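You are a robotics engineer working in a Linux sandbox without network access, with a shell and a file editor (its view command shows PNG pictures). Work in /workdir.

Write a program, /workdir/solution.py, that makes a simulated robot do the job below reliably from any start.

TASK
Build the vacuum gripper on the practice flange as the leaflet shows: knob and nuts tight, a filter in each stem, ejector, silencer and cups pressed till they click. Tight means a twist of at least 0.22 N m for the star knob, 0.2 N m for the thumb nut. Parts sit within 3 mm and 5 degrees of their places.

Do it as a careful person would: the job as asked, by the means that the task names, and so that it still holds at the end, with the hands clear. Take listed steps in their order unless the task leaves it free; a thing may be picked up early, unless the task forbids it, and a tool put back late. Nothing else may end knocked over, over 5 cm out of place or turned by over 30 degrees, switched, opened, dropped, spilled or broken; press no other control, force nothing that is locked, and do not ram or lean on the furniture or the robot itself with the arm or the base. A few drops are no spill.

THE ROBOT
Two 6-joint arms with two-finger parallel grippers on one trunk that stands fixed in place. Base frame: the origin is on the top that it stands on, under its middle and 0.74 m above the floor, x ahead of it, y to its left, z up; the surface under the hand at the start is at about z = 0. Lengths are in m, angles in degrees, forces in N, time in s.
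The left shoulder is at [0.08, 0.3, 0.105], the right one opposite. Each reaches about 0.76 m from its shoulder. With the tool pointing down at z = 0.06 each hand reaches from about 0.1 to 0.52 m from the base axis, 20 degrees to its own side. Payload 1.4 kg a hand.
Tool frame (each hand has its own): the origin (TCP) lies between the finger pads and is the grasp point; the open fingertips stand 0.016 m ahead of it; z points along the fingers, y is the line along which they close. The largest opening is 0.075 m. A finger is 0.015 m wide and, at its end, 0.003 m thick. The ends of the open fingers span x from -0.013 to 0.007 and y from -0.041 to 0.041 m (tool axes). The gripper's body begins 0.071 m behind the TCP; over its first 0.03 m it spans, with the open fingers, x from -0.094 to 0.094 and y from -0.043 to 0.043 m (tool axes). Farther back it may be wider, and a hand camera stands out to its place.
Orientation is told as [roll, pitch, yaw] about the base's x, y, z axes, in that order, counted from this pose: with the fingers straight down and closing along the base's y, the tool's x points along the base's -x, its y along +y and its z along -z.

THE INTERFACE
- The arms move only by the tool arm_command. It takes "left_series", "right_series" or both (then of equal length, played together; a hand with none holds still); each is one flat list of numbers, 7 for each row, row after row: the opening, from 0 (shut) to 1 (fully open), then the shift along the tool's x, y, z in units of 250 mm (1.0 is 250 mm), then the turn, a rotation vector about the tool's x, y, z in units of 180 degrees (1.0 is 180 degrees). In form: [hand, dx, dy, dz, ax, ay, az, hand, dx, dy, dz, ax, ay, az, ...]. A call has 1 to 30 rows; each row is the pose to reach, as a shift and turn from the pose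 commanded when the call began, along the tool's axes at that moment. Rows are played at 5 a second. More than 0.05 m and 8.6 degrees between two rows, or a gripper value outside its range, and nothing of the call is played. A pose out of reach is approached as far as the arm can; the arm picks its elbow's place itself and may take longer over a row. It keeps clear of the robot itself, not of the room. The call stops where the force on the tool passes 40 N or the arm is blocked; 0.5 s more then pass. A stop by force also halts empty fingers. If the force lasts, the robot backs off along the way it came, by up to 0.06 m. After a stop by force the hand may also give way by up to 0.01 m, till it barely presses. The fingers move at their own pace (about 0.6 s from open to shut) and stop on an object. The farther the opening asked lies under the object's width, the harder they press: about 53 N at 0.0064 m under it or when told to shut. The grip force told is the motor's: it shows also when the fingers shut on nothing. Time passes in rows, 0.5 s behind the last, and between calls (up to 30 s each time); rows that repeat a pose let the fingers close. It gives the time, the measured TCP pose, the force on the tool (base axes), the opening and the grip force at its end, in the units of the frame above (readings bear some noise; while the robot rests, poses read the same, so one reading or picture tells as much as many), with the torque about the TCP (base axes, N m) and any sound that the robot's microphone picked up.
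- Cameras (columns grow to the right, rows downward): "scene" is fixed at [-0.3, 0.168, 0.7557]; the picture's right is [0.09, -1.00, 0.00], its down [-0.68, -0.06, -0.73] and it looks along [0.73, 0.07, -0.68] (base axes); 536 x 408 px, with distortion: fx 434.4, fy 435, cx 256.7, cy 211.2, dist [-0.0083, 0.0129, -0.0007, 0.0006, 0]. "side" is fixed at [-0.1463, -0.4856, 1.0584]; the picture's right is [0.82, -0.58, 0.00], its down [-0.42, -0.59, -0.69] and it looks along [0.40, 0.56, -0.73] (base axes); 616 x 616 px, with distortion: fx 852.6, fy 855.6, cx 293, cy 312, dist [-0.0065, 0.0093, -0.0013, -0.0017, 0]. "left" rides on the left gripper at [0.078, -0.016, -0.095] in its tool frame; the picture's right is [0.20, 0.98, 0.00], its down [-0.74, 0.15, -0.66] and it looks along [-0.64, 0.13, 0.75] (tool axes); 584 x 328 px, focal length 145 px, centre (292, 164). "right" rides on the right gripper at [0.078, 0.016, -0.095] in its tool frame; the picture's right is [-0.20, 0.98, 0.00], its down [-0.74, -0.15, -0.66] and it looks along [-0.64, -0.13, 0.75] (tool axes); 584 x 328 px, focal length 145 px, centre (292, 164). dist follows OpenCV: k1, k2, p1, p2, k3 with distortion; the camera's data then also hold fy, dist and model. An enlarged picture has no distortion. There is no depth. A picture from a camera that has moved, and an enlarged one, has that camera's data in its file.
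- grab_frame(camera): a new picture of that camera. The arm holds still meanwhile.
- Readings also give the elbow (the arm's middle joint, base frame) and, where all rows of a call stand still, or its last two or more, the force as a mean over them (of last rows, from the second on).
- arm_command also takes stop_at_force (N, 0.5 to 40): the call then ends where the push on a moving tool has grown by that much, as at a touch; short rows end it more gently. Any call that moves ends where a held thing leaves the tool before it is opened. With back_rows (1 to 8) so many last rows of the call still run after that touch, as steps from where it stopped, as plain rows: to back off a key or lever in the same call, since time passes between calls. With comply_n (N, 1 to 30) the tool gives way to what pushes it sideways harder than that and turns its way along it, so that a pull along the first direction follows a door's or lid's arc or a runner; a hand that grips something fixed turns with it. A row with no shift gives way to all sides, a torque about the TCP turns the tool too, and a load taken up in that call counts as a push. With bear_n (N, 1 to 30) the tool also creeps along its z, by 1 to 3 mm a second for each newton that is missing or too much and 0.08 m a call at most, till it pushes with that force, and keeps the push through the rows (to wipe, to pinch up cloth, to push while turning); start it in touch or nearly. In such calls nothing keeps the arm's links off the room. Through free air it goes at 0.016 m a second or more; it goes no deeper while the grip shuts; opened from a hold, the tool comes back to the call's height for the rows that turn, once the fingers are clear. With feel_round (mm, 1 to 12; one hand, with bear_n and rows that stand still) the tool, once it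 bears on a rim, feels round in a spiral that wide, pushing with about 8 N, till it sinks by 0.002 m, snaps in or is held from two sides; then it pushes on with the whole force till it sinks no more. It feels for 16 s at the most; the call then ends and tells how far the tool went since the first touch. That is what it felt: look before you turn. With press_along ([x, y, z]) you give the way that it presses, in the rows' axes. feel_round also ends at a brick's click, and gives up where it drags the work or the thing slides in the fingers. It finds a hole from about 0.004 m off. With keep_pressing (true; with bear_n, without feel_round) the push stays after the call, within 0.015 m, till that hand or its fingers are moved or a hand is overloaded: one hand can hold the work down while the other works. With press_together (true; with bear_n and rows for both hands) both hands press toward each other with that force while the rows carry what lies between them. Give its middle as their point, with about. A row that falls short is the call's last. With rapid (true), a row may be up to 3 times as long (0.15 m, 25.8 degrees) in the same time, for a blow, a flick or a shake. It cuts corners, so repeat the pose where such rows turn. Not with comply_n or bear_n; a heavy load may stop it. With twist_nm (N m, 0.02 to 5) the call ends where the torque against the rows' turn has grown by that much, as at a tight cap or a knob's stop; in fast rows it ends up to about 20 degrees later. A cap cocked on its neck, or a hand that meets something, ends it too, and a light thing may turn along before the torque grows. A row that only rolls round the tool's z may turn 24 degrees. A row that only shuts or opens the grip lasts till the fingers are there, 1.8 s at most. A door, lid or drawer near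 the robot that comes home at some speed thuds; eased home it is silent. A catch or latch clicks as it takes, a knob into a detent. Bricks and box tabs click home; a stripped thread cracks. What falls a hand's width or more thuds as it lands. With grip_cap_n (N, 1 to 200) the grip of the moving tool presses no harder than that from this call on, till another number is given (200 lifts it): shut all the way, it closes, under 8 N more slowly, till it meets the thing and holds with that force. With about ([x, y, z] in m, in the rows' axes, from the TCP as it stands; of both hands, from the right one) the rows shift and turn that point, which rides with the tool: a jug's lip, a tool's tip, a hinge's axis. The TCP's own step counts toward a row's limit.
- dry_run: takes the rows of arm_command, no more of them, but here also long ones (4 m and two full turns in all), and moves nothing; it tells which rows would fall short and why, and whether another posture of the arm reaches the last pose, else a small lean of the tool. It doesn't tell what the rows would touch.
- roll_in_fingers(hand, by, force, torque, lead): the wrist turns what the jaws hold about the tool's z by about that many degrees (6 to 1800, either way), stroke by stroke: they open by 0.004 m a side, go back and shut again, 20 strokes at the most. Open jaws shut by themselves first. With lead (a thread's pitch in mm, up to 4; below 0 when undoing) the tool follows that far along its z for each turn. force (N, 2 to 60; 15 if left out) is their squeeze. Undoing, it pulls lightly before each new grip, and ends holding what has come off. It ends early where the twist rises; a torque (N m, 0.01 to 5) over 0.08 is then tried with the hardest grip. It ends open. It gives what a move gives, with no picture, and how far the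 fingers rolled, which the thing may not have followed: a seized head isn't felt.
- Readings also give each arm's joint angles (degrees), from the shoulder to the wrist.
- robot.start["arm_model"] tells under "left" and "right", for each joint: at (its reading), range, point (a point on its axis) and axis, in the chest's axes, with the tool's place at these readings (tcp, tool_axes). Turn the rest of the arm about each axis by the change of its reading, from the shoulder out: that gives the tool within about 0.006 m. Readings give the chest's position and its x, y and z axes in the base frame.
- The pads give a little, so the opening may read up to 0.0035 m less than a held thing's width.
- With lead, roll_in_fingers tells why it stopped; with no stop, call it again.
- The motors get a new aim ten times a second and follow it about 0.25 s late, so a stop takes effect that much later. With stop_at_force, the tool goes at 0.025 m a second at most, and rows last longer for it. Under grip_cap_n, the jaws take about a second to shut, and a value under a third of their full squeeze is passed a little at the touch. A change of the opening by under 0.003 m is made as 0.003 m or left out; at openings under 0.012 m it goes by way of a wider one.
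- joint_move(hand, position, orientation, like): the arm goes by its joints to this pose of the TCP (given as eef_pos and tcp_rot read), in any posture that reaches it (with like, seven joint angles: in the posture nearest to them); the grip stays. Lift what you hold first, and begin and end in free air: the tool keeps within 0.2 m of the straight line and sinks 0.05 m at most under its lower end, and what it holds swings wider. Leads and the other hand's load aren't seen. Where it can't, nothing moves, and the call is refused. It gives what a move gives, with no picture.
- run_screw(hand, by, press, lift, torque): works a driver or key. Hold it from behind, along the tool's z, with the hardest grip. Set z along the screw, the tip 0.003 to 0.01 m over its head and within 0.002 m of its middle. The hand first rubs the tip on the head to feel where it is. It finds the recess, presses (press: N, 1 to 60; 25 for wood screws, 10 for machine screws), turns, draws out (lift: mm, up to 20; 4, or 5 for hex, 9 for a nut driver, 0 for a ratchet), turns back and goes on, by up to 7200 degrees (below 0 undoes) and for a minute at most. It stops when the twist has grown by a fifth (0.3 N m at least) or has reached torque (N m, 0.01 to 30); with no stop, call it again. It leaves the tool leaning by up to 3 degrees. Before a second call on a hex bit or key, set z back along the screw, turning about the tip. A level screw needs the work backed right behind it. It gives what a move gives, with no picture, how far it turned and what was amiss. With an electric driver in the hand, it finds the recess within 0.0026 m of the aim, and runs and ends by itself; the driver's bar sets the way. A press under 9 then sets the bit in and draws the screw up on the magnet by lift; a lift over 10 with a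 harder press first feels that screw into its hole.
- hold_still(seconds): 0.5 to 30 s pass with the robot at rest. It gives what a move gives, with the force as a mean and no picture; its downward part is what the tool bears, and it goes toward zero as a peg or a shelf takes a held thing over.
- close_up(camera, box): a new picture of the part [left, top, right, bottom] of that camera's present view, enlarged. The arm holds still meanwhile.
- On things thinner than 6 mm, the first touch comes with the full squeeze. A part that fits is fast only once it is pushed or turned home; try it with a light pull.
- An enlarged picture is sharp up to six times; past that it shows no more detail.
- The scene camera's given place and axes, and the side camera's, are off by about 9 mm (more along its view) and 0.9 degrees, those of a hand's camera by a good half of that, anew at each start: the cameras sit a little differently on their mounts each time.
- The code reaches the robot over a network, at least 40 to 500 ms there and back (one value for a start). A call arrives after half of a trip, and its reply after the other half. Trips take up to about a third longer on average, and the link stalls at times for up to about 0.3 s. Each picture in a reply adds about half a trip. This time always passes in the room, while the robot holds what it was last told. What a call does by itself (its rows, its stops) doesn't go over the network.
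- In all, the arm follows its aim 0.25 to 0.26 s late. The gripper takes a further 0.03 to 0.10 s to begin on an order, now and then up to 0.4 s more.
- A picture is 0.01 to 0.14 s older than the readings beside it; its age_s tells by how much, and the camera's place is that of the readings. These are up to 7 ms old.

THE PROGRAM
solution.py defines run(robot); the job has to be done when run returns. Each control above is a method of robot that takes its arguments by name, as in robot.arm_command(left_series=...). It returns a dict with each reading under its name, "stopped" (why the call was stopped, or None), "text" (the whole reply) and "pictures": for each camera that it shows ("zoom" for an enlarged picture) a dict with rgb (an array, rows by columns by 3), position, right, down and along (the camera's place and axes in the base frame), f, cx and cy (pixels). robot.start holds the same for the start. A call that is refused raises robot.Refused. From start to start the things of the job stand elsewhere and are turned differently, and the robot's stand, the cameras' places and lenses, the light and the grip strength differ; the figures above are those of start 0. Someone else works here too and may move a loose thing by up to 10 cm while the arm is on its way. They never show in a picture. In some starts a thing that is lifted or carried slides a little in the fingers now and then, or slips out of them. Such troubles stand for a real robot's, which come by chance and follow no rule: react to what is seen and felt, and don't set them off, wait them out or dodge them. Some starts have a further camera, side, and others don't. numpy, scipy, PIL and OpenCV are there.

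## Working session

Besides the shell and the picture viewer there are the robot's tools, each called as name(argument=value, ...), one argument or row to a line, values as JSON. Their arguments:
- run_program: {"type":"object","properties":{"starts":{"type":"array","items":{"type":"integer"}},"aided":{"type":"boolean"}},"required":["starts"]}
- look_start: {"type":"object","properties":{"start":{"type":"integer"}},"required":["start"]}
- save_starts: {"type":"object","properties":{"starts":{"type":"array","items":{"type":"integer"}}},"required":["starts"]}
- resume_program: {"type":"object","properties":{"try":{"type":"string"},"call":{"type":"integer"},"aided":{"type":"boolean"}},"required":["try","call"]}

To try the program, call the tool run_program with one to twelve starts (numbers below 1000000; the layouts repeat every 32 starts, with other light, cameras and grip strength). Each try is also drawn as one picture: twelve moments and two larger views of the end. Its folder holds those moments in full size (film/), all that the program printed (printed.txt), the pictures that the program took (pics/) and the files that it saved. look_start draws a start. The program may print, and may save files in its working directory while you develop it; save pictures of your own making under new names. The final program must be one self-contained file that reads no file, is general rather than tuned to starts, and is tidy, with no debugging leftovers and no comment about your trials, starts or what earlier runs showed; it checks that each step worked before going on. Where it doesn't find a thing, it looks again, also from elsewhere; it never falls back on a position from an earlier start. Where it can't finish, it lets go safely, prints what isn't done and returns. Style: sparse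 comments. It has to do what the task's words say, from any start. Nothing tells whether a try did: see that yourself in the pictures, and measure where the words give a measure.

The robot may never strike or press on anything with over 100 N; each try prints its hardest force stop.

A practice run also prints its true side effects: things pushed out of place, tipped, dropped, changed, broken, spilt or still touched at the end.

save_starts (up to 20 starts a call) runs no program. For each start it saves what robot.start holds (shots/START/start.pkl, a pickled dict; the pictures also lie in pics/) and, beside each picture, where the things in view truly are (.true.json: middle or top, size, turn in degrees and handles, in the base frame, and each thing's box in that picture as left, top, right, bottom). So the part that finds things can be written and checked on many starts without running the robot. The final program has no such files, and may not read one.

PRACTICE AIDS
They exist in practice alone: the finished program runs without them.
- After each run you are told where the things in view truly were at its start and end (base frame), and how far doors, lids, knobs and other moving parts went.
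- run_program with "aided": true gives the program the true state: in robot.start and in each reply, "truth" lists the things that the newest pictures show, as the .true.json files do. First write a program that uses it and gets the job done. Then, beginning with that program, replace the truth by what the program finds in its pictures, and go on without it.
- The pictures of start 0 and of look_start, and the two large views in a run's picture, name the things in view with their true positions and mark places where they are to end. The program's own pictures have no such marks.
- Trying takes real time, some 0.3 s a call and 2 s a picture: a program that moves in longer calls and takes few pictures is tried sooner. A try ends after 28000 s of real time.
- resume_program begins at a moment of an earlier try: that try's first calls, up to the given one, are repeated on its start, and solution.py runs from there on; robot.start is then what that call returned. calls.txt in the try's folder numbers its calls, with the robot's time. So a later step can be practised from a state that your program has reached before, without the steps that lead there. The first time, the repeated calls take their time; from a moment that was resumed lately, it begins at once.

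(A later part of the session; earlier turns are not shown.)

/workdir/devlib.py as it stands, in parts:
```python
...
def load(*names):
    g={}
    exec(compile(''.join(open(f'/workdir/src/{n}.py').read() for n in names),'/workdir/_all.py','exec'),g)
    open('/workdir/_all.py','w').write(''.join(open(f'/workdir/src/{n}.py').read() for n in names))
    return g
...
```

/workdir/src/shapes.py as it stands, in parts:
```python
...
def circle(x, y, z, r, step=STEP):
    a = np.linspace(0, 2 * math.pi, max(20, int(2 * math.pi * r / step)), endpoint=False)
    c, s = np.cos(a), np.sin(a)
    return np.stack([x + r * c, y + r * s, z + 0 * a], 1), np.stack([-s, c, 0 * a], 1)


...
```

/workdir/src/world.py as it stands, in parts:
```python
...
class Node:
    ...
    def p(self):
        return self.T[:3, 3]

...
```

```bash
cd /workdir/src; cat room.py arm.py
```

```text
# ---------------------------------------------------------------- room for the arm

def balls(a, b, radius, n):
    return np.linspace([*a, radius], [*b, radius], n)


def placed(T, local):
    return np.column_stack([apply(T, local[:, :3]), local[:, 3]])


def rims(spheres, eye, margin):
    """For each ball, points round its outline as seen from the eye."""
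    sight = spheres[:, :3] - eye
    a = np.cross(sight, [0.1, 0.2, 1])
    b = np.cross(sight, a)
    turn = np.linspace(0, 2 * math.pi, 12, endpoint=False)[:, None, None]
    ring = np.cos(turn) * a / np.linalg.norm(a, axis=1)[:, None] + np.sin(turn) * b / np.linalg.norm(b, axis=1)[:, None]
    return np.moveaxis(spheres[:, :3] + ring * (spheres[:, 3:] + margin), 0, 1)


def finger_balls():
    z, x0, x1, y0, y1 = np.array(FINGER, float).T
    out = []
    for at in (11.5, 5, -2, -10, -18, -28, -38, -52):
        a, b, inner, outer = (np.interp(at, z, side) for side in (x0, x1, y0, y1))
        r = (outer - inner) / 2
        out.append(balls((a + r, inner + r, at), (b - r, inner + r, at), r, math.ceil((b - a) / (r + 5))))
    return np.vstack(out) * MM


FINGER_BALLS = finger_balls()
PALM_BALLS = np.vstack([balls((x, -32, -76), (x, 32, -76), 18, 4) for x in (-6, -31, -57, -82)]
                       + [balls((-44, 0, -105), (-44, 0, -150), 34, 3), [(-85, 0, -102, 22)]]) * MM
MAST = np.vstack([balls((0, 0, 0.01), (0, 0, 0.06), 0.052, 3), balls((-0.01, 0, 0.11), (-0.16, 0, 0.54), 0.028, 16),
                  [(-0.15, 0, 0.6, 0.04), (-0.11, 0, 0.66, 0.11)]])
WRIST_MOTOR = np.array([-0.06, 0, 0.06])


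def body_balls(hand):
    """The hand behind its fingers, and its camera, as balls (x, y, z, radius) in the tool frame."""
    camera = (78, -16 * SIDE[hand], -95)
    return np.vstack([PALM_BALLS, balls((-15, 0, -135), camera, 10, 7) * MM, np.array([*camera, 20]) * MM])


def link_balls(hand, q):
    """Balls for the column and upper arm, and for the forearm and wrist."""
    base, shoulder, elbow, wrist, cross, _ = chain(hand, q)[0]
    crook = elbow + rz(q[0]) @ ry(q[1] + q[2]) @ [-0.06, 0, 0]
    motor = wrist + rz(q[0]) @ ry(q[1:4].sum()) @ WRIST_MOTOR
    return (np.vstack([balls(base * [1, 1, 0.3], base, 0.048, 3), balls(shoulder, elbow, 0.038, 7)]),
            np.vstack([balls(elbow, crook, 0.052, 2), balls(crook, wrist, 0.036, 6), balls(wrist, cross, 0.044, 3), [[*motor, 0.05]]]))


SAFE_LOW = np.maximum(LOW, np.radians([-180, -180, 32, -180, -180, -180]))
LIFTS = np.radians([6, 12, 20, 30])
TUCKED = np.radians([[5, 85, 80, 0], [-22, 75, 85, 0]])


class Room:
    """What an arm has to keep clear of, as boxes with rounded edges. A strain is 0 with room to spare and 1 at a touch."""

    def __init__(self, arm, bodies):
        self.arm = arm
        solids = [(b.T, s) for b in list(bodies) + arm.cell.furniture() for s in b.shape.solids]
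        spheres = np.vstack([MAST] + [a.balls() for a in arm.cell.arms if a is not arm])
        self.centres = np.vstack([[apply(T, s.centre) for T, s in solids], spheres[:, :3]])
        self.axes = np.array([T[:3, :3] for T, _ in solids] + [np.eye(3)] * len(spheres))
        self.sizes = np.array([[*(s.half - s.corner), (s.z1 - s.z0) / 2, s.corner, 0] for _, s in solids]
                              + [[0, 0, 0, 0, r + 0.012] for r in spheres[:, 3]])
        self.body = body_balls(arm.hand)

    def gaps(self, spheres, among=slice(None)):
        """From each box (rows) to each ball (columns)."""
        sizes = self.sizes[among]
        d = np.abs((spheres[:, :3] - self.centres[among, None]) @ self.axes[among]) - sizes[:, None, :3]
        x, y, z = d[..., 0], d[..., 1], d[..., 2]
        flat = np.hypot(np.maximum(x, 0), np.maximum(y, 0)) + np.minimum(np.maximum(x, y), 0) - sizes[:, 3:4]
        return np.hypot(np.maximum(flat, 0), np.maximum(z, 0)) + np.minimum(np.maximum(flat, z), 0) - sizes[:, 4:] - spheres[:, 3]

    def clearance(self, points):
        return self.gaps(np.column_stack([points, np.zeros(len(points))])).min(0)

    def crowding(self, q, T, width, margins, load=None):
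        """The strain of the arm and what it carries, given the margins wanted for the fingers and for the rest."""
        finger = FINGER_BALLS + [0, width / 2, 0, 0]
        tips = np.vstack([finger, finger * [1, -1, 1, 1]] + ([] if load is None else [load]))
        hand = placed(T, np.vstack([tips, self.body]))
        margin = np.where(np.arange(len(hand)) < len(tips), *margins)
        upper, fore = link_balls(self.arm.hand, q)
        coarse = self.gaps(np.vstack([placed(T, np.array([[-0.02, 0, -0.05, 0.17]])), upper[5:], fore]))
        gaps = self.gaps(hand, coarse[:, 0] < 0).min(0, initial=1.0)
        level = hand[:, 2] - hand[:, 3]
        gaps = np.minimum(gaps, level if load is not None else np.where(margin < margins[1], 1.0, level))
        own = np.linalg.norm(hand[:, None, :3] - upper[:, :3], axis=2) - hand[:, 3:] - upper[:, 3]
        return 1 - min(1.0, (gaps / margin).min(), coarse[:, 1:].min() / 0.035, (own.min() - 0.014) / 0.025)

    def strain(self, T, width, rises=(0.0,), limit=math.inf):
        """The strain of a working pose and of those above it, the joints' limits included."""
        worst = 0.0
        for rise in rises:
            U = raised(T, rise)
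            q = self.arm.tool.joints_for(U)
            slack = -1.0 if q is None else min(3 * (q - SAFE_LOW)[2], (q - LOW).min() * 3, (HIGH - q).min() * 4) / 0.6
            if slack < 0:
                return math.inf
            worst = max(worst, 1 - slack, self.crowding(q, U, width, (0.008, 0.018)))
            if worst > limit:
                break
        return worst

    def route(self, goal):
        """Joint vectors that lead to the goal with room to spare: straight, or by way of raised ones."""
        arm = self.arm
        load = np.zeros((0, 4))
        if arm.held:
            points = apply(arm.held.local, arm.held.shape.points[::1 + len(arm.held.shape.points) // 80])
            load = np.column_stack([points, np.zeros(len(points))])
        width = arm.width if arm.held else max(arm.width, arm.grip * OPENING)
        outs, ins = ([q] + [q - [0, a, 0, 0, 0, 0] for a in LIFTS] + [np.r_[q[0], tuck, q[5]] for tuck in TUCKED] for q in (arm.aim, goal))
        stations, known = outs + ins, {}
        tips = [forward(arm.hand, q) for q in stations]

        def length(a, b):
            d = gap(tips[a], tips[b])
            return max(np.linalg.norm(d[:3]) / 0.04, np.linalg.norm(d[3:]) / 0.135)

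        def strains(a, b):
            if (a, b) not in known:
                n = math.ceil(1.6 * length(a, b)) + 1
                path = np.linspace(stations[a], stations[b], n + 1)[1:n + (b != len(outs))]
                known[a, b] = [self.crowding(q, arm.tool.model(q), width, (0.03, 0.035), load) for q in path]
            return known[a, b]

        def legs(i, j):
            stops = list(dict.fromkeys([0, i, len(outs) + j, len(outs)]))
            return list(zip(stops, stops[1:]))

        best = (math.inf, None, None)
        ways = [legs(i, j) for i in range(len(outs)) for j in range(len(ins))]
        for rows, way in sorted((sum(length(*leg) + 1 for leg in way), way) for way in ways):
            if rows > best[0]:
                break
            met = np.array([0.0] + [s for leg in way for s in strains(*leg)])
            best = min(best, (rows + 40 * (met ** 4).sum() + 300 * (met > 0.9).sum(), met.max(), way))
        note('route', best[2], 'cost %.0f worst %.2f' % best[:2])
        if best[1] > 1:
            raise Trouble('there is no free way')
        return [stations[b] for _, b in best[2] for _ in range(2)]


# ---------------------------------------------------------------- the arms and the cameras

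OPENING = 0.075
SHAKE = np.radians([0.8, 0.8, -1.0, 1.0, 0.5, 0.5])
FRICTION = np.radians([0.2, 0.35, 0.35, 0.35, 0.2, 0.2])
STIFFNESS = np.array([80, 80, 80, 10, 10, 10.0])
FADE = [1.1, -1.0, 0.9, -0.8, 0.7, -0.6, 0.5, -0.35, 0.2, 0, 0]
LEAFLET = pose([0, 0.27, 0.139], rx(math.radians(60)))
WALL = pose([0, 0.51, 0])


def shares(hand, a, b, pace):
    """Shares of the way between two joint vectors that keep each row within the robot's limits."""
    n = 8 if np.abs(a - b).max() > 0.1 else 1
    probes = [forward(hand, a + (b - a) * k / n) for k in range(n + 1)]
    steps = np.array([gap(A, B) for A, B in zip(probes, probes[1:])])
    rows = max(np.linalg.norm(steps[:, :3], axis=1).max() / 0.04, np.linalg.norm(steps[:, 3:], axis=1).max() / 0.135)
    n = max(1, math.ceil(n * rows / pace))
    return np.arange(1, n + 1) / n


class Arm:
    def __init__(self, cell, hand):
        self.cell, self.hand, self.grip, self.held = cell, hand, 1.0, None
        belief, start = cell.belief, cell.robot.start
        self.tool = Tool(hand, *self.reading(start))
        belief.add(self.tool, self.tool.first_spread())
        self.camera = belief.add(Camera(hand, start['pictures'][hand], self.tool), spread(3.5, 3.5, 0.5, 0.5))
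        self.fingers = [belief.add(Thing(kind, np.eye(4), self.tool), spread(0.1)) for kind in ('finger+', 'finger-')]
        self.take(start)
        self.bias = np.zeros(6)
        self.resume()

    def reading(self, reply):
        h = self.hand
        read, told = pose(reply[h + '_eef_pos'], rpy_to_R(reply[h + '_tcp_rot'])), joints_of(h, reply[h + '_joint angles'])
        q = inverse(h, read)
        return read, q if q is not None and np.abs(q - told).max() < 0.01 else told

    def take(self, reply):
        h = self.hand
        self.cell.belief.moved(self.tool, *self.reading(reply))
        self.width = reply[h + '_gripper_width']
        self.force, self.torque = np.array(reply[h + '_wrist_force']), np.array(reply[h + '_wrist_torque'])
        for finger, sign in zip(self.fingers, (1, -1)):
            finger.local[1, 3] = sign * self.width / 2

    def resume(self):
        """The robot has taken its measured pose for the commanded one."""
        self.command, self.aim = self.tool.read, self.tool.q - self.bias

    @property
    def T(self):
        return self.tool.T

    def bearing(self, p):
        return math.atan2(p[1] - foot(self.hand)[1], p[0] - foot(self.hand)[0])

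    def away(self, p):
        return math.hypot(*(p - foot(self.hand))[:2])

    def balls(self):
        return np.vstack([*link_balls(self.hand, self.tool.q), placed(self.T, body_balls(self.hand))])

    def twist(self, p):
        """Torque on the tool about the upright through a point."""
        return float((self.torque + np.cross(self.tool.p - p, self.force))[2])

    def joints(self, T):
        q = self.tool.joints_for(T)
        if q is None or (q < LOW).any() or (q > HIGH).any():
            raise Trouble('a pose lies out of reach')
        return q

    def play(self, path, width=None, **options):
        """Commands a row for each joint vector, more where they lie far apart. True if a twist ended it."""
        if width is not None:
            self.grip = min(1.0, width / OPENING)
        rows, pace = [], 2 if options.get('rapid') else 1
        for q in path:
            rows += [self.aim + (q - self.aim) * s for s in shares(self.hand, self.aim + self.bias, q + self.bias, pace)]
            self.aim = q
        for k in range(0, len(rows), 30):
            back, series = inv(self.command), []
            for q in rows[k:k + 30]:
                self.command = forward(self.hand, q + self.bias)
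                D = back @ self.command
                series += [self.grip, *(D[:3, 3] / 0.25), *(rotvec(D[:3, :3]) / math.pi)]
            reply = self.cell.call('arm_command', **{self.hand + '_series': [round(float(v), 6) for v in series]}, **options)
            stopped = reply['stopped'] or reply.get(self.hand + ' hand out of reach, approached as far as the arm can')
            if stopped:
                self.resume()
                if 'twist_nm' in options and 'torque' in stopped:
                    return True
                raise Trouble(f'the arm stopped ({stopped})')
        if self.held and self.width < 0.6 * PARTS[self.held.kind].width:
            raise Trouble(f'the {self.held.kind} left the fingers')
        return False

    def straight(self, T, step):
        start = self.tool.model(self.aim)
        d = gap(start, T)
        n = max(1, math.ceil(max(np.linalg.norm(d[:3]) / step, np.linalg.norm(d[3:]) / 0.1)))
        return [self.joints(between(start, T, k / n)) for k in range(1, n + 1)]

    def line(self, T, step=0.012):
        """A straight move, each joint led by as much as its friction holds it back."""
        path = self.straight(T, step)
        lead = FRICTION * np.tanh((path[-1] - self.tool.q) / FRICTION)
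        self.play([q + lead for q in path + path[-1:]])

    def off(self, T):
        return np.linalg.norm(gap(self.T, T)[:3] * [1, 1, 0.4])

    def settle(self, T, within, tries=2):
        """Goes to a near pose with a fading shake, which leaves the joints in the middle of their friction."""
        for _ in range(tries):
            if self.off(T) < within:
                return
            *path, q = self.straight(T, 0.012)
            self.play(path + [q + a * SHAKE for a in FADE])
            miss = 0.7 * np.clip(q - self.tool.q, -0.03, 0.03)
            self.bias, self.aim = self.bias + miss, self.aim - miss

    def set_width(self, width, **options):
        self.play([self.aim], width, **options)

    def rise(self, height):
        """Goes up, drawing back as far as its reach demands."""
        back = rz(self.bearing(self.tool.p))[:, 0]
        for drawn in np.arange(0, 0.1, 0.005):
            T = nudged(raised(self.T, height), np.r_[-drawn * back, 0, 0, 0])
            q = self.tool.joints_for(T)
            if q is not None and (q < HIGH).all() and (q > LOW).all():
                return self.line(T)
        self.play([self.aim - [0, height / 0.35, 0, 0, 0, 0]])

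    def press(self, at, forces):
        """Pushes down at a point with growing force, through the joints' springs, till a click; gives the force felt."""
        rest = self.tool.q - self.bias
        points, axes, _ = chain(self.hand, rest)
        give = -turns(axes, at - points)[2] / STIFFNESS
        before = felt = 0
        for force in forces:
            self.play([rest + f * give for f in (*np.arange(before + 4, force, 4), force, force)])
            before, felt = force, max(felt, self.force[2])
            note('press', force, self.force, self.width, self.cell.heard)
            if self.cell.clicked():
                break
        self.play([rest + f * give for f in (0.6 * before, 0.3 * before, 0)])
        return felt


class Cell:
    """The robot, and what it believes about itself and the things around it."""

    def __init__(self, robot):
        self.robot, self.belief, self.things, self.heard = robot, Belief(), [], []
        pictures = robot.start['pictures']
        self.arms = [Arm(self, hand) for hand in SIDE]
        self.fixed = [self.belief.add(Camera(name, pictures[name]), spread(6, 6, 0.6, 0.6)) for name in ('side', 'scene') if name in pictures]

    def call(self, name, **arguments):
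        reply = getattr(self.robot, name)(**arguments)
        if 'left_eef_pos' in reply:
            for arm in self.arms:
                arm.take(reply)
        if reply.get('heard'):
            self.heard.append(str(reply['heard']))
        return reply

    def clicked(self):
        return any('snap' in sound or 'click' in sound for sound in self.heard)

    def add(self, kind, local, parent, doubt):
        self.things.append(self.belief.add(Thing(kind, local, parent), doubt))
        return self.things[-1]

    def forget(self, thing):
        self.things = [t for t in self.things if t is not thing]

    def all(self, kind):
        return [t for t in self.things if t.kind == kind]

    def furniture(self):
        """The arms' plinths, and the leaflet and wall behind the flange."""
        bodies = [Body('plinth', pose(foot(hand) * [1, 1, 0])) for hand in SIDE]
        for flange in self.all('flange'):
            bodies += [Body('leaflet', flange.T @ LEAFLET), Body('wall', flange.T @ WALL)]
        return bodies

    def hands(self, but=()):
        return [b for arm in self.arms for b in [f.body() for f in arm.fingers if f not in but] + [Body('palm', arm.T)]]

    def view(self, camera, picture):
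        view = View(picture, camera.lens.white)
        if camera.parent:
            self.belief.moved(camera.parent, view.T @ inv(camera.mount), camera.parent.q)
        view.camera, view.T = camera, camera.T
        spheres = [MAST] + [link_balls(a.hand, a.tool.q)[0] if a.camera is camera else a.balls() for a in self.arms]
        view.blocked = view.outlines(rims(np.vstack(spheres), camera.p, 0.008))
        return view

    def snap(self, camera, at=None, radius=0.05):
        if at is None:
            return self.view(camera, self.call('grab_frame', camera=camera.name)['pictures'][camera.name])
        box = camera.box(at + radius * np.vstack([np.eye(3), -np.eye(3)]), 6)
        return self.view(camera, self.call('close_up', camera=camera.name, box=box)['pictures']['zoom'])

    def in_view(self, view, scale=0.0):
        """The things in the picture that show with at least so many pixels to the millimetre."""
        def shows(thing):
            C = apply(inv(view.T) @ thing.T, thing.shape.points)
            return ((C[:, 2] > 0.03) & view.free(view.pixels(C)) & (view.f[0] * MM > scale * np.linalg.norm(C, axis=1))).any()
        return [t for t in self.things if shows(t)]

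    def fit(self, view, things, wide=True):
        others = [t.body() for t in self.in_view(view) if t not in things]
        return self.belief.fit(view, things, others + self.hands(things), wide)

    def match(self, view, suspect=None, play=None, things=None):
        """Takes in what the view shows; gives the support of each thing that shows enough of itself, if the fit is sound.
        A suspect thing may have shifted by the given play."""
        things = things or self.in_view(view, 0.3)
        if not things:
            return {}
        fit = self.fit(view, things)
        k = things.index(suspect) if suspect in things else None
        if k is not None and fit.count[k] >= 12 and fit.support[k] < 0.8:
            before = self.belief.P.copy()
            self.belief.loosen(suspect, play)
            other = self.fit(view, things)
            note('   loosened', suspect.kind, '%.2f -> %.2f' % (fit.support[k], other.support[k]))
            if other.sound() and other.support[k] > max(0.55, fit.support[k] + 0.15):
                fit = other
            else:
                self.belief.P = before
        draw(fit, things)
        if not fit.sound():
            return {}
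        self.belief.accept(fit)
        view.T = view.camera.T
        return {t: s for t, s, n in zip(things, fit.support, fit.count) if n >= 12}

    def look(self, camera, at=None, radius=0.05, **options):
        return self.match(self.snap(camera, at, radius), **options)
```

```bash
cd /workdir; cat src/dbg.py; echo ------; cat old/src1/x0.py; echo -----; cat devlib.py; echo ----; cat lay.py; echo ---; cat last.sh; cat mont.py; cat calls.py
```

```text
import pickle, sys, types, os, time, traceback
np.set_printoptions(precision=2, suppress=True, linewidth=200)
LOG, NOTES = [], open('notes.txt', 'w')


def note(*a):
    print(f'[{SPY.n}]', *a, file=NOTES, flush=True)


class Spy:
    def __init__(self, robot):
        self.robot, self.n, self.start, self.Refused, self.truth = robot, 0, robot.start, robot.Refused, {}
        self.text = open('texts.txt', 'w')

    def __getattr__(self, name):
        def call(**a):
            r = getattr(self.robot, name)(**a)
            self.n += 1
            slim = {k: v for k, v in r.items() if k != 'pictures'}
            slim['pictures'] = {c: dict(p, rgb=cv2.imencode('.png', p['rgb'])[1]) for c, p in (r.get('pictures') or {}).items()}
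            LOG.append((self.n, name, a, slim))
            if r.get('truth'): self.truth = r['truth']
            lines = [l for l in r['text'].split('\n') if not l.startswith(('left_', 'right_', 'chest', 'clock', 'truth'))]
            print(self.n, r.get('clock'), name, {k: v for k, v in a.items() if 'series' not in k}, r['stopped'], ' | '.join(lines)[:600], file=self.text, flush=True)
            return r
        return call


def fake_module():
    m = sys.modules.setdefault(Cell.__module__, types.ModuleType(Cell.__module__))
    for k, v in list(globals().items()):
        if isinstance(v, type) and v.__module__ == Cell.__module__ and not hasattr(m, k): setattr(m, k, v)


class Dump(pickle.Pickler):
    def persistent_id(self, o):
        if isinstance(o, Spy): return ('spy', '')
        if isinstance(o, Shape): return ('shape', [k for k, v in SHAPES.items() if v is o][0])
        if isinstance(o, type) and globals().get(o.__name__) is o and o.__module__ == Cell.__module__: return ('class', o.__name__)


class Load(pickle.Unpickler):
    def persistent_load(self, p):
        return SPY if p[0] == 'spy' else SHAPES[p[1]] if p[0] == 'shape' else globals()[p[1]]


def checkpoint(state, name):
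    for c in state['cell'].belief.nodes:
        if isinstance(c, Camera): c.lens.rgb = c.lens.image = c.lens.blocked = None; c.lens.slopes = {}
    with open(f'ck_{SPY.n}.pkl', 'wb') as f: Dump(f).dump(state)
    note('checkpoint', name)


def restore(run, n):
    SPY.n = n
    return Load(open(f'/workdir/runs/{run}/ck_{n}.pkl', 'rb')).load()


def draw(fit, name=''):
    os.makedirs('fits', exist_ok=True)
    im = cv2.resize(fit.view.rgb[:, :, ::-1].copy(), None, fx=1.5, fy=1.5, interpolation=cv2.INTER_CUBIC)
    uv = fit.samples()[0]
    for u, f in zip(uv, getattr(fit, 'found', np.zeros(len(uv), bool))):
        cv2.circle(im, tuple(int(x) for x in np.round(((u + 0.5) * 1.5 - 0.5) * 16)), 10, (0, 255, 255) if f else (255, 0, 255), -1, cv2.LINE_AA, 4)
    cv2.putText(im, f'{SPY.n} {name}', (4, 16), 0, 0.55, (0, 0, 255), 1)
    k = 0
    while os.path.exists(f'fits/{SPY.n:04d}_{k}.jpg'): k += 1
    cv2.imwrite(f'fits/{SPY.n:04d}_{k}.jpg', im)


def show(T):
    return f'{np.round(T[:3, 3] * 1e3, 1)} {np.round(np.degrees(Rotation.from_matrix(T[:3, :3]).as_euler("xyz")), 1)}'


def run(robot):
    global SPY
    SPY = Spy(robot)
    t0 = time.time()
    try:
        main(SPY)
    except Exception:
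        print(traceback.format_exc()[-1500:])
    finally:
        pickle.dump(LOG, open('log.pkl', 'wb'))
        print('calls', SPY.n, 'real', round(time.time() - t0))
------


def lv(x, y, z, yaw=0):
    return pose([x, y, z], rz(math.radians(yaw)))


def world0(cell):
    W = {'cell': cell}
    def add(n, k, T, parent=None, s=spread(3, 0, 0, 2)):
        W[n] = cell.add(k, T, parent, s); return W[n]
    add('frame', 'frame', lv(0.612, 0.511, 0, -167)); add('flange', 'flange', lv(0.451, 0.260, 0, -135))
    add('rest', 'rest', lv(0.7785, 0.4105, 0, -47)); add('k1', 'keeper', lv(0.754, 0.437, 0.012, -47)); add('k2', 'keeper', lv(0.803, 0.384, 0.012, -47))
    add('knob', 'knob', lv(0.214, 0.264, 0)); add('nut', 'nut', lv(0.1735, 0.217, 0))
    for i, c in enumerate([(0.334, 0.231), (0.301, 0.128), (0.226, 0.064), (0.169, -0.046)]): add(f'cup{i}', 'cup', lv(*c, 0))
    tr = add('tray', 'tray', lv(0.3885, 0.038, 0, -120)); s = spread(0.4)
    for i in range(4):
        add(f'stem{i}', 'stem', lv(-0.096 + 0.048 * i, 0.025, 0.014), tr, s); add(f'filter{i}', 'filter', lv(-0.096 + 0.048 * i, -0.025, 0.004), tr, s)
    add('sil', 'silencer', lv(0.096, -0.025, 0.014), tr, s); add('ej', 'ejector', lv(0.096, 0.025, 0.014), tr, s)
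    return W


def around(p, r):
    return p + r * np.vstack([np.eye(3), -np.eye(3)])


def look(cell, cam, p=None, r=0.05, things=None, name=''):
    v = cell.snap(cam, None if p is None else around(p, r))
    th = things or [t for t in cell.in_view(v) if t.kind != 'rest' and (cam.parent is None or np.linalg.norm(t.p - cam.p) < 0.4)]
    if not th: return
    f = cell.fit(v, th)
    sup = (f.support * f.count).sum() / max(1, f.count.sum())
    draw(f, name)
    if sup > 0.45: cell.belief.accept(f)
    note('look', name, cam.name, [(t.kind, round(float(s), 2), int(c)) for t, s, c in zip(th, f.support, f.count)][:5], 'x2 %.1f' % (f.x @ f.x))
    return v


def at(arm, p, tilt, psi=0):
    a = math.atan2(p[1] - foot(arm.hand)[1], p[0] - foot(arm.hand)[0])
    return pose(p, tool_axes(a + math.radians(psi), math.radians(tilt)))


def travel(arm, T):
    arm.sweep([arm.joints(T)])


def hold(heading, tilt, floor, along=0.0):
    """tool pose in the part's frame"""
    R = tool_axes(heading, tilt)
    p = -0.012 * R[:, 2] + along * np.array([math.cos(heading), math.sin(heading), 0])
    p[2] = floor + 0.016 * math.cos(tilt) + 0.007 * math.sin(tilt)
    return pose(p, R)


def grab(arm, part, **o):
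    cell = arm.cell
    arm.set_width(0, **o)
    L = inv(arm.T) @ part.T
    z = unit(L[:3, 2] * [1, 0, 1])
    if part.kind in ('frame', 'keeper'):
        k = 1 if part.kind == 'frame' else 0
        a = np.array([0, np.sign(L[1, k]), 0.0])
        R = np.array([np.cross(a, z), a, z] if k else [a, np.cross(z, a), z]).T
    else:
        R = np.array([np.cross([0, 1, 0], z), [0, 1, 0], z]).T
    L = pose(L[:3, 3] * [1, 0, 1], R)
    S = np.zeros((6, 7)); S[:, :6] = np.diag([0.0012, 0.0003, 0.0012, *np.radians([0.5, 0.1, 0.5])])
    w = np.array([0, math.radians(1.5), 0]); S[:, 6] = np.r_[np.cross(w, L[:3, 3] - [0, 0, 0.008]), w]
    cell.belief.attach(part, arm.tool, L, S)
    arm.held = part
    note('grabbed', part.kind, 'width', arm.width, 'force', arm.squeeze, show(L))


def truth(name):
    th = SPY.truth['things'] if isinstance(SPY.truth, dict) and 'things' in SPY.truth else SPY.truth
    return [(t['centre'], t['yaw'], t['tilt'], t['foot_top_z']) for t in th if t['name'] == name and t['centre'][2] > 0.05]


def room(arm, T):
    q = arm.tool.joints_for(T)
    return -90 if q is None else math.degrees(min((q - LOW).min(), (HIGH - q).min(), q[2] - math.radians(35)))


def above(arm, T, h):
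    T = raised(T, h)
    d = unit((foot(arm.hand) - T[:3, 3]) * [1, 1, 0])
    for k in range(30):
        U = pose(T[:3, 3] + 0.005 * k * d, T[:3, :3])
        if room(arm, U) > 3: return U
    raise Trouble('no room')


def down(arm):
    return [round(float(v), 4) for v in -arm.T[2, :3]]


def feel(arm, bear, width, rows=3, **o):
    if width: o['feel_round'] = width
    r = arm.play([arm.tool.read] * rows, bear_n=bear, press_along=down(arm), **o)
    note('feel', r['clock'], r['stopped'], arm.force, [l for l in r['text'].split('\n') if not l.startswith(('left', 'right', 'chest', 'clock'))])
    return r


def carry(arm, T, z=0.15):
    """lift, move, lower"""
    def high(T):
        return above(arm, T, max(0, z - T[2, 3]))
    a, b = arm.T, T
    way = [high(a) if a[2, 3] < z else a, high(b)]
    arm.sweep([arm.joints(between(a, way[0], 0.5)), arm.joints(way[0]), arm.joints(way[1]), arm.joints(between(way[1], b, 0.5)), arm.joints(b)])


def heading_at(arm, p, psi=0):
    d = p - foot(arm.hand)
    return math.atan2(d[1], d[0]) + math.radians(psi)


def yaw_of(T):
    return math.atan2(T[1, 0], T[0, 0])


def pick(arm, part, G, width, r=0.05, lift=0.03, **o):
    cell = arm.cell
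    arm.grip = min(1, width / OPENING)
    carry(arm, above(arm, part.T @ G, 0.045))
    look(cell, arm.camera, part.p, r + 0.03)
    arm.line(above(arm, part.T @ G, 0.025)); look(cell, arm.camera, part.p, r)
    arm.line(part.T @ G); arm.settle(part.T @ G, 0.001, 2); look(cell, arm.camera, part.p, r)
    note('gap', gap(arm.T, part.T @ G)[:3] * 1e3, arm.force)
    grab(arm, part, **o); look(cell, arm.camera, part.p, r)
    arm.line(raised(arm.T, 0.015), 0.005); note('lifted', arm.force, arm.width)
    arm.line(above(arm, arm.T, lift)); look(cell, arm.camera, part.p, r); note(show(part.local))


def seat_pose(arm, part, base, local, heading=None):
    S = base.T @ local
    if heading is not None:
        y = -part.local[1, :3] if False else part.local[1, :3]
        S = pose(S[:3, 3], rz(heading + math.pi / 2 - math.atan2(y[1], y[0])))
    return S @ inv(part.local)


def insert(arm, part, base, local, entry, heading=None, r=0.05, over=0.008, name=None, tries=6):
    cell = arm.cell
    G = lambda h, d=(0, 0): pose([d[0], d[1], h]) @ seat_pose(arm, part, base, local, heading)
    rel = lambda: inv(base.T @ local) @ part.T
    carry(arm, G(entry + 0.025))
    look(cell, arm.camera, part.p, r + 0.04)
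    arm.line(G(entry + 0.008))
    for k in range(tries):
        arm.settle(G(entry + 0.006), 0.001, 1)
        look(cell, arm.camera, part.p, r)
        if part.kind == 'frame':
            for c in cell.fixed: look(cell, c, part.p, 0.12, [part, base])
        arm.settle(G(entry + 0.005), 0.0007, 2)
        a = show(rel())
        arm.line(G(entry - 0.010), 0.0025)
        note('try', a, '->', show(rel()), arm.force)
        if rel()[2, 3] < entry - 0.004: break
        arm.line(G(entry + 0.007))
    for h in np.arange(entry - 0.016, -over - 0.0059, -0.006):
        arm.line(G(h), 0.003); note('push %.0f' % (h * 1e3), show(rel()), arm.force, arm.torque)
    look(cell, arm.camera, part.p, r); note(show(rel()), name and truth(name))
    return G


def release(arm, part, base, local, width, name=None, r=0.05):
    cell = arm.cell
    arm.line(raised(arm.T, -0.002))
    now = inv(base.T) @ part.T
    arm.set_width(width)
    cell.belief.attach(part, base, local if part.kind in ('frame', 'keeper') else pose(local[:3, 3]), spread(0.5, 3, 0.7, 1))
    arm.held = None
    arm.line(above(arm, arm.T, 0.03))
    look(cell, arm.camera, part.p, r + 0.02); note('released', show(inv(local) @ part.local), name and truth(name))


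def brief(r):
    return [l for l in r['text'].split('\n') if not l.startswith(('left_', 'right_', 'chest', 'clock', 'truth', 'left joints', 'right joints'))]


def twist_of(arm, p):
    return float((arm.torque + np.cross(arm.T[:3, 3] - p, arm.force))[2])


def tilt_for(arm, places, floor, psi=0, least=10):
    for t in range(least, 55, 3):
        if all(room(arm, pose(p + h * UP) @ hold(heading_at(arm, p, psi), math.radians(t), floor)) > 3 for p in places for h in (0, 0.04)): return math.radians(t)


def move_round(W, part, base, local, entry, floor, width, name, over=0.004, psi0=0, psi1=0, least=10, **o):
    L = W['cell'].arms[0]
    dest = (base.T @ local)[:3, 3]
    t = tilt_for(L, [part.p, dest], floor, psi1, least); note('tilt', math.degrees(t))
    pick(L, part, hold(heading_at(L, part.p, psi0) - yaw_of(part.T), t, floor), width, 0.04, **o)
    checkpoint(W, 'held')
    insert(L, part, base, local, entry, heading_at(L, dest, psi1), 0.045, over, name)
    release(L, part, base, local, width, name, 0.04)
    checkpoint(W, 'placed')


def hook_pose(arm, tip, roll, least=25):
    for t in range(least, 70):
        R = tool_axes(heading_at(arm, tip), math.radians(t)) @ rz(math.radians(roll))
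        T = pose(tip - R @ [0.002, 0, 0.012], R)
        if room(arm, T) > 1: return T, t
    raise Trouble('too far')


def ktruth():
    th = SPY.truth['things'] if isinstance(SPY.truth, dict) and 'things' in SPY.truth else SPY.truth
    return [(t['centre'], t['yaw'], t['tilt']) for t in th if t['name'] == 'keeper plate']


def drag(W, kp, to, roll):
    cell = W['cell']; L = cell.arms[0]; cam = L.camera
    def hole():
        return min((apply(kp.T, [0, s * 0.05, 0]) for s in (-1, 1)), key=lambda p: np.linalg.norm(p - foot('left')))
    out = lambda: unit((hole() - foot('left')) * [1, 1, 0])
    L.grip = 0.03 / OPENING
    T, t = hook_pose(L, hole() + 0.05 * UP - 0.04 * out(), roll); note('tilt', t)
    carry(L, T, 0.17); look(cell, cam, kp.p, 0.12)
    for c in cell.fixed: look(cell, c, kp.p, 0.12)
    L.set_width(0)
    T, t = hook_pose(L, hole() + 0.008 * out() + 0.025 * UP, roll); note('tilt', t)
    A = lambda: hook_pose(L, hole() + 0.004 * out() - 0.001 * UP, roll, t)[0]
    L.line(raised(A(), 0.025)); L.settle(raised(A(), 0.022), 0.001, 1); look(cell, cam, hole(), 0.06)
    L.settle(raised(A(), 0.018), 0.001, 2); note('gap', gap(L.T, raised(A(), 0.018))[:3] * 1e3, np.degrees(L.tool.q))
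    L.line(A(), 0.004); note('gap', gap(L.T, A())[:3] * 1e3, L.force, ktruth())
    cell.snap(cam, around(hole(), 0.06)); cell.snap(cell.fixed[0], around(hole(), 0.12))
    checkpoint(W, 'hooked')
    a = hole() + 0.004 * out() - 0.001 * UP
    d = np.r_[to, 0] - a * [1, 1, 0]; n = np.linalg.norm(d); dip = 0
    for s in np.arange(0.02, n + 0.0199, 0.02):
        p = a + d * min(s, n) / n; p[2] = max(0.0005, a[2] - s * 0.35)
        st = L.line(hook_pose(L, p - dip * UP, roll, t - int(s * 100))[0], 0.007)
        tip = apply(L.T, [0.002, 0, 0.012]); dip = np.clip(dip + 0.6 * (tip[2] - p[2]), 0, 0.006)
        if s % 0.06 < 0.021: cell.snap(cell.fixed[0], around(p, 0.14))
        note('drag', st, p * 1e3, tip * 1e3, L.force, ktruth())
    L.line(raised(L.T, 0.04))
    u = unit(d)
    cell.belief.attach(kp, None, pose(p * [1, 1, 0] - 0.058 * u, rz(math.atan2(u[1], u[0]) + math.pi / 2)), spread(8, 0, 0, 12))


def put_keeper(W, kp, s):
    cell = W['cell']; L = cell.arms[0]; cam = L.camera; fr = W['frame']
    cell.snap(cell.fixed[0])
    c, yaw, _ = min([k for k in ktruth() if k[0][2] < 0.006], key=lambda k: np.linalg.norm(k[0] - kp.p))
    cell.belief.attach(kp, None, lv(c[0], c[1], 0, yaw), spread(2, 0, 0, 2))
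    h = yaw_of(kp.T) + math.pi / 2; way = math.pi / 2
    if math.cos(h - heading_at(L, kp.p)) < 0: way = -way
    pick(L, kp, hold(way, math.radians(24), 0.001), 0.05, 0.075)
    checkpoint(W, 'keeper held')
    local = pose([s * 0.087, 0, 0.020], rz(0 if way > 0 else math.pi))
    insert(L, kp, fr, local, 0.036, None, 0.08, 0.004, 'keeper plate')
    release(L, kp, fr, local, 0.046, 'keeper plate', 0.07)
    checkpoint(W, 'keeper on')


STIFF = np.array([80, 80, 80, 10, 10, 10.0])


def press(arm, part, base, local, forces, T=None):
    rel = lambda: inv(base.T @ local) @ part.T
    q0 = arm.tool.q.copy(); at = part.p
    pts, ax, _ = chain(arm.hand, q0)
    per = -turns(ax, at - pts)[2] / STIFF
    for F in forces:
        st = arm.play([q0 + F * per] * 3); r = LOG[-1][3]
        note('press %.0f' % F, st, show(rel()), arm.force, arm.torque, arm.width, r.get('heard'))
        if st or r.get('heard'): break
    look(arm.cell, arm.camera, part.p, 0.045); note(show(rel()))
    arm.play([q0 + 0.5 * F * per, q0, q0]); note(show(rel()), arm.force)
-----
import sys, pickle, json, glob, cv2, numpy as np
sys.path.insert(0,'/workdir/src')
from kin import *
from mont import mont
np.set_printoptions(precision=4,suppress=True,linewidth=200)
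def camT(p):
    R=np.array([p['right'],p['down'],p['along']],float).T
    u,s,v=np.linalg.svd(R)
    return pose(p['position'],u@v)
def proj(p,T,X):
    c=apply(inv(T),X); x=c[...,:2]/c[...,2:]
    if 'dist' in p:
        k1,k2,p1,p2,k3=p['dist']; r2=(x**2).sum(-1,keepdims=True); a,b=x[...,:1],x[...,1:]
        x=x*(1+k1*r2+k2*r2*r2)+np.concatenate([2*p1*a*b+p2*(r2+2*a*a),p1*(r2+2*b*b)+2*p2*a*b],-1)
    return x*[p['f'],p.get('fy',p['f'])]+[p['cx'],p['cy']]
def rect(p,T,O,half,res=0.0002,grid=0.01):
    xs=np.arange(-half[0],half[0],res); ys=np.arange(half[1],-half[1],-res)
    X,Y=np.meshgrid(xs,ys); P=apply(O,np.stack([X,Y,0*X],-1)); u=proj(p,T,P).astype(np.float32)
    im=cv2.remap(p['rgb'][:,:,::-1].copy(),u[...,0],u[...,1],cv2.INTER_CUBIC)
    if grid:
        for x in np.arange(-30,31)*grid:
            for y in np.arange(-30,31)*grid:
                cv2.circle(im,(int(round((x+half[0])/res)),int(round((half[1]-y)/res))),1 if x or y else 3,(0,255,255) if x and y else (0,0,255),-1)
    return im
def true_cam(start,cam):
    from scipy.optimize import least_squares
    st=pickle.load(open(f'/workdir/shots/{start}/start.pkl','rb')); p=st['pictures'][cam]; T0=camT(p)
    th=[t for t in json.load(open(f'/workdir/shots/{start}/pics/000_{cam}.true.json'))['things'] if 'box' in t]
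    def pts(t):
        a=np.linspace(0,2*np.pi,40); c=np.array(t['centre']); z0,z1=t['foot_top_z']
        prof={'filter':[(0.0055,0.015),(0.0055,z1)],'cup stem':[(0.014,0.014),(0.014,0.018),(0.010,z1)],'star knob':[(0.0175,0),(0.0175,z1)],'suction cup':[(0.0135,0),(0.0205,z1)]}.get(t['name'])
        if t['name']=='keeper plate':
            return apply(pose(c,rz(np.radians(t['yaw']))),[(i*0.016,j*0.067,k*0.004) for i in(-1,1) for j in(-1,1) for k in(-1,1)])
        if prof: return np.concatenate([np.stack([c[0]+r*np.cos(a),c[1]+r*np.sin(a),z+0*a],1) for r,z in prof])
    def res(x):
        T=T0@pose(x[:3],rot(x[3:])); r=[]
        for t in th:
            P=pts(t)
            if P is None: continue
            u=proj(p,T,P); r+=list(np.r_[u.min(0),u.max(0)]-np.array(t['box']))
        return np.r_[r,x[:3]/0.01,x[3:]/0.05]
    o=least_squares(res,np.zeros(6),loss='cauchy',f_scale=1.0)
    return T0@pose(o.x[:3],rot(o.x[3:])),o.x,np.median(np.abs(o.fun))
def load(*names):
    g={}
    exec(compile(''.join(open(f'/workdir/src/{n}.py').read() for n in names),'/workdir/_all.py','exec'),g)
    open('/workdir/_all.py','w').write(''.join(open(f'/workdir/src/{n}.py').read() for n in names))
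    return g
def draw(fit,scale=2,crop=None):
    v=fit.view; im=cv2.resize(v.rgb[:,:,::-1].copy(),None,fx=scale,fy=scale,interpolation=cv2.INTER_CUBIC)
    uv,normal,cues,J,whose=fit.samples(); found=getattr(fit,'found',np.zeros(len(uv),bool))
    for u,f in zip(uv,found):
        cv2.circle(im,tuple(int(x) for x in np.round(((u+0.5)*scale-0.5)*16)),12,(0,255,255) if f else (255,0,255),-1,cv2.LINE_AA,4)
    if crop and len(uv):
        c=((uv.min(0)+uv.max(0))/2*scale).astype(int); x0=max(0,min(c[0]-crop[0]//2,im.shape[1]-crop[0])); y0=max(0,min(c[1]-crop[1]//2,im.shape[0]-crop[1]))
        im=im[y0:y0+crop[1],x0:x0+crop[0]]
    return im
----
import json, glob, pickle, numpy as np
import cv2
M=np.full((4*420,8*300,3),255,np.uint8)
names=set()
for s in range(32):
    th={}
    for f in glob.glob(f'shots/{s}/pics/*.true.json'):
        for t in json.load(open(f))['things']:
            th[(t['name'],tuple(t['centre']))]=t
            names.add((t['name'],tuple(t['size']),tuple(t.get('foot_top_z',()))))
    st=pickle.load(open(f'shots/{s}/start.pkl','rb'))
    fr=[t for t in th.values() if t['name']=='gripper frame']
    kp=[t for t in th.values() if t['name']=='keeper plate']
    sm=[t for t in th.values() if t['name']=='cup stem']
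    kn=[t for t in th.values() if t['name']=='star knob']
    print(s,list(st['pictures']),'L',st['left_eef_pos'],'R',st['right_eef_pos'],'fr',[(t['centre'][:2],t['yaw']) for t in fr],'kp',[(t['centre'][:2],t['yaw']) for t in kp],'stem',sm[0]['centre'][:2],sm[0]['yaw'],'kn',[t['centre'][:2] for t in kn])
    r,c=divmod(s,8)
    def px(p): return (int(c*300+150-p[1]*220),int(r*420+330-p[0]*220))
    for t in th.values():
        col={'gripper frame':(255,0,0),'keeper plate':(0,0,0),'cup stem':(128,128,128),'filter':(200,200,0),'star knob':(0,0,0),'suction cup':(0,160,0)}.get(t['name'],(0,0,255))
        a=np.radians(t['yaw']);R=np.array([[np.cos(a),-np.sin(a)],[np.sin(a),np.cos(a)]])
        pts=[px(np.array(t['centre'][:2])+R@np.array([i*t['size'][0]/2,j*t['size'][1]/2])) for i,j in((1,1),(1,-1),(-1,-1),(-1,1))]
        cv2.polylines(M,[np.array(pts)],True,col,1)
    for y in(0.3,-0.3):
        cv2.circle(M,px((0.06,y)),5,(0,0,255),-1)
    cv2.circle(M,px((0.0,0)),5,(0,0,0),-1)
    cv2.putText(M,str(s),(c*300+5,r*420+20),0,0.7,(0,0,0),2)
    cv2.rectangle(M,(c*300,r*420),(c*300+300,r*420+420),(200,200,200))
cv2.imwrite('v/a.png',M)
for n in sorted(names): print(n)
---
#!/bin/bash
cd /workdir; d=$(ls -d runs/* | tail -1); echo $d; grep -v "${1:-zzzz}" $d/notes.txt | cut -c1-${2:-300}
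import sys, cv2, numpy as np
def mont(files, out, cols=2, scale=1.0, label=True):
    ims=[cv2.imread(f) if isinstance(f,str) else f for f in files]
    ims=[cv2.resize(i,None,fx=scale,fy=scale,interpolation=cv2.INTER_CUBIC if scale>1 else cv2.INTER_AREA) for i in ims]
    h=max(i.shape[0] for i in ims); w=max(i.shape[1] for i in ims)
    rows=(len(ims)+cols-1)//cols
    M=np.zeros((rows*h,cols*w,3),np.uint8)
    for k,i in enumerate(ims):
        r,c=divmod(k,cols)
        M[r*h:r*h+i.shape[0],c*w:c*w+i.shape[1]]=i
        if label and isinstance(files[k],str):
            cv2.putText(M,files[k].replace('/pics/','/')[-26:],(c*w+3,r*h+12),cv2.FONT_HERSHEY_SIMPLEX,0.4,(0,0,255),1)
    cv2.imwrite(out,M)
if __name__=='__main__':
    mont(sys.argv[4:],sys.argv[1],int(sys.argv[2]),float(sys.argv[3]))
from devlib import *
import sys
L=pickle.load(open(f'runs/{sys.argv[1]}/log.pkl','rb')); a,b=int(sys.argv[2]),int(sys.argv[3])
np.set_printoptions(precision=1,suppress=True)
for n,name,arg,r in L:
    if not a<=n<=b or 'clock' not in r: continue
    h='right' if 'right_series' in arg or arg.get('hand')=='right' else 'left'
    s=np.array(arg.get(h+'_series',[0]*7)).reshape(-1,7)
    print(n,name[:4],len(s),'d',s[-1,1:4]*250,s[-1,4:]*180,'->',np.array(r[h+'_eef_pos'])*1e3,r[h+'_tcp_rot'],'F',r[h+'_wrist_force'],'w',r[h+'_gripper_width'],'q',np.delete(r[h+'_joint angles'],2),r['stopped'] or '')
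```

View /workdir/start0/pics/000_side.png

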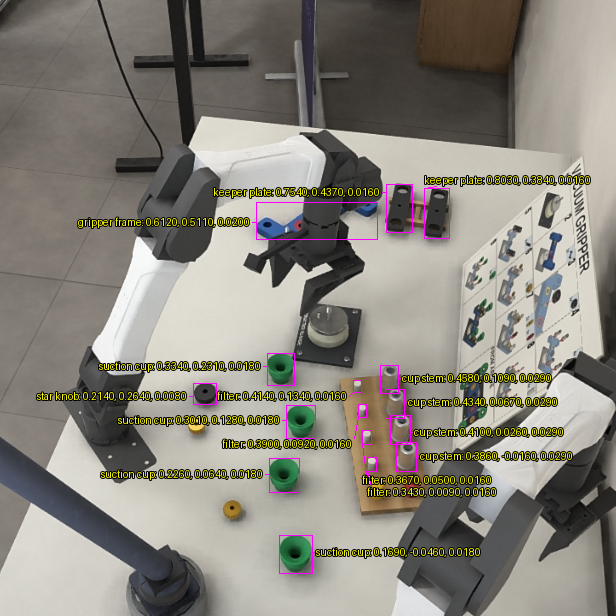

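View /workdir/start0/pics/000_scene.png

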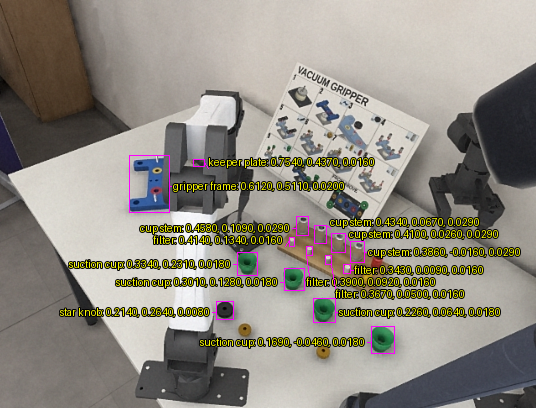

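```bash
cd /workdir; rm -f v/*.png; cat > t.py <<'E'
import pickle, numpy as np, cv2
L=pickle.load(open('lay.pkl','rb'))
print(type(L), L[0].keys()); print(L[0]['things'][:2]); print(L[0]['cams'].keys())
M=np.full((4*330,8*250,3),255,np.uint8)
for s in range(32):
    r,c=divmod(s,8)
    def px(p): return (int(c*250+175-p[1]*230),int(r*330+260-p[0]*230))
    def box(cen,yaw,sz,col):
        a=np.radians(yaw);R=np.array([[np.cos(a),-np.sin(a)],[np.sin(a),np.cos(a)]])
        pts=[px(np.array(cen[:2])+R@np.array([i*sz[0]/2,j*sz[1]/2])) for i,j in((1,1),(1,-1),(-1,-1),(-1,1))]
        cv2.polylines(M,[np.array(pts)],True,col,1)
    for t in L[s]['things']:
        col={'gripper frame':(255,0,0),'keeper plate':(0,0,0),'cup stem':(128,128,128),'filter':(200,200,0),'star knob':(0,0,200),'suction cup':(0,160,0)}.get(t['name'],(0,0,255))
        box(t['centre'],t['yaw'],t['size'],col)
    F=L[s]['flange']; yaw=np.degrees(np.arctan2(F[1,0],F[0,0]))
    box(F[:3,3],yaw,(0.13,0.1),(0,0,0)); box(F[:3,3],yaw,(0.208,0.136),(255,180,180))
    box((F@[0,0.27,0,1])[:3],yaw,(0.42,0.15),(200,0,200))
    for y in(0.3,-0.3): cv2.circle(M,px((0.06,y)),9,(0,0,255),-1)
    cv2.circle(M,px((0.0,0)),9,(0,0,0),-1)
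    cv2.putText(M,str(s),(c*250+5,r*330+20),0,0.7,(0,0,0),2)
    cv2.rectangle(M,(c*250,r*330),(c*250+250,r*330+330),(200,200,200))
cv2.imwrite('v/a.png',M)
E
python3 t.py; ls runs | tail -5; ls shots/0 shots/0/pics; ls runs/037*/ | head -30
```

```text
<class 'dict'> dict_keys(['things', 'flange', 'cams'])
[{'name': 'gripper frame', 'centre': [0.612, 0.511, 0.02], 'size': [0.208, 0.136, 0.04], 'yaw': -167.0, 'tilt': 0, 'foot_top_z': [0.0, 0.04], 'box': [368, 192, 411, 211]}, {'name': 'cup stem', 'centre': [0.458, 0.109, 0.029], 'size': [0.028, 0.028, 0.05], 'yaw': -120.0, 'tilt': 0, 'foot_top_z': [0.004, 0.054], 'box': [114, 131, 162, 163]}]
dict_keys(['side', 'scene'])
038_start1
038_start21
038_start3
038_start6
038_start9
shots/0:
pics
start.pkl

shots/0/pics:
000_left.json
000_left.png
000_left.true.json
000_right.json
000_right.png
000_right.true.json
000_scene.json
000_scene.png
000_scene.true.json
000_side.json
000_side.png
000_side.true.json
calls.txt
ck_476.pkl
film
film.png
fits
log.pkl
notes.txt
pics
printed.txt
solution.py
texts.txt
```

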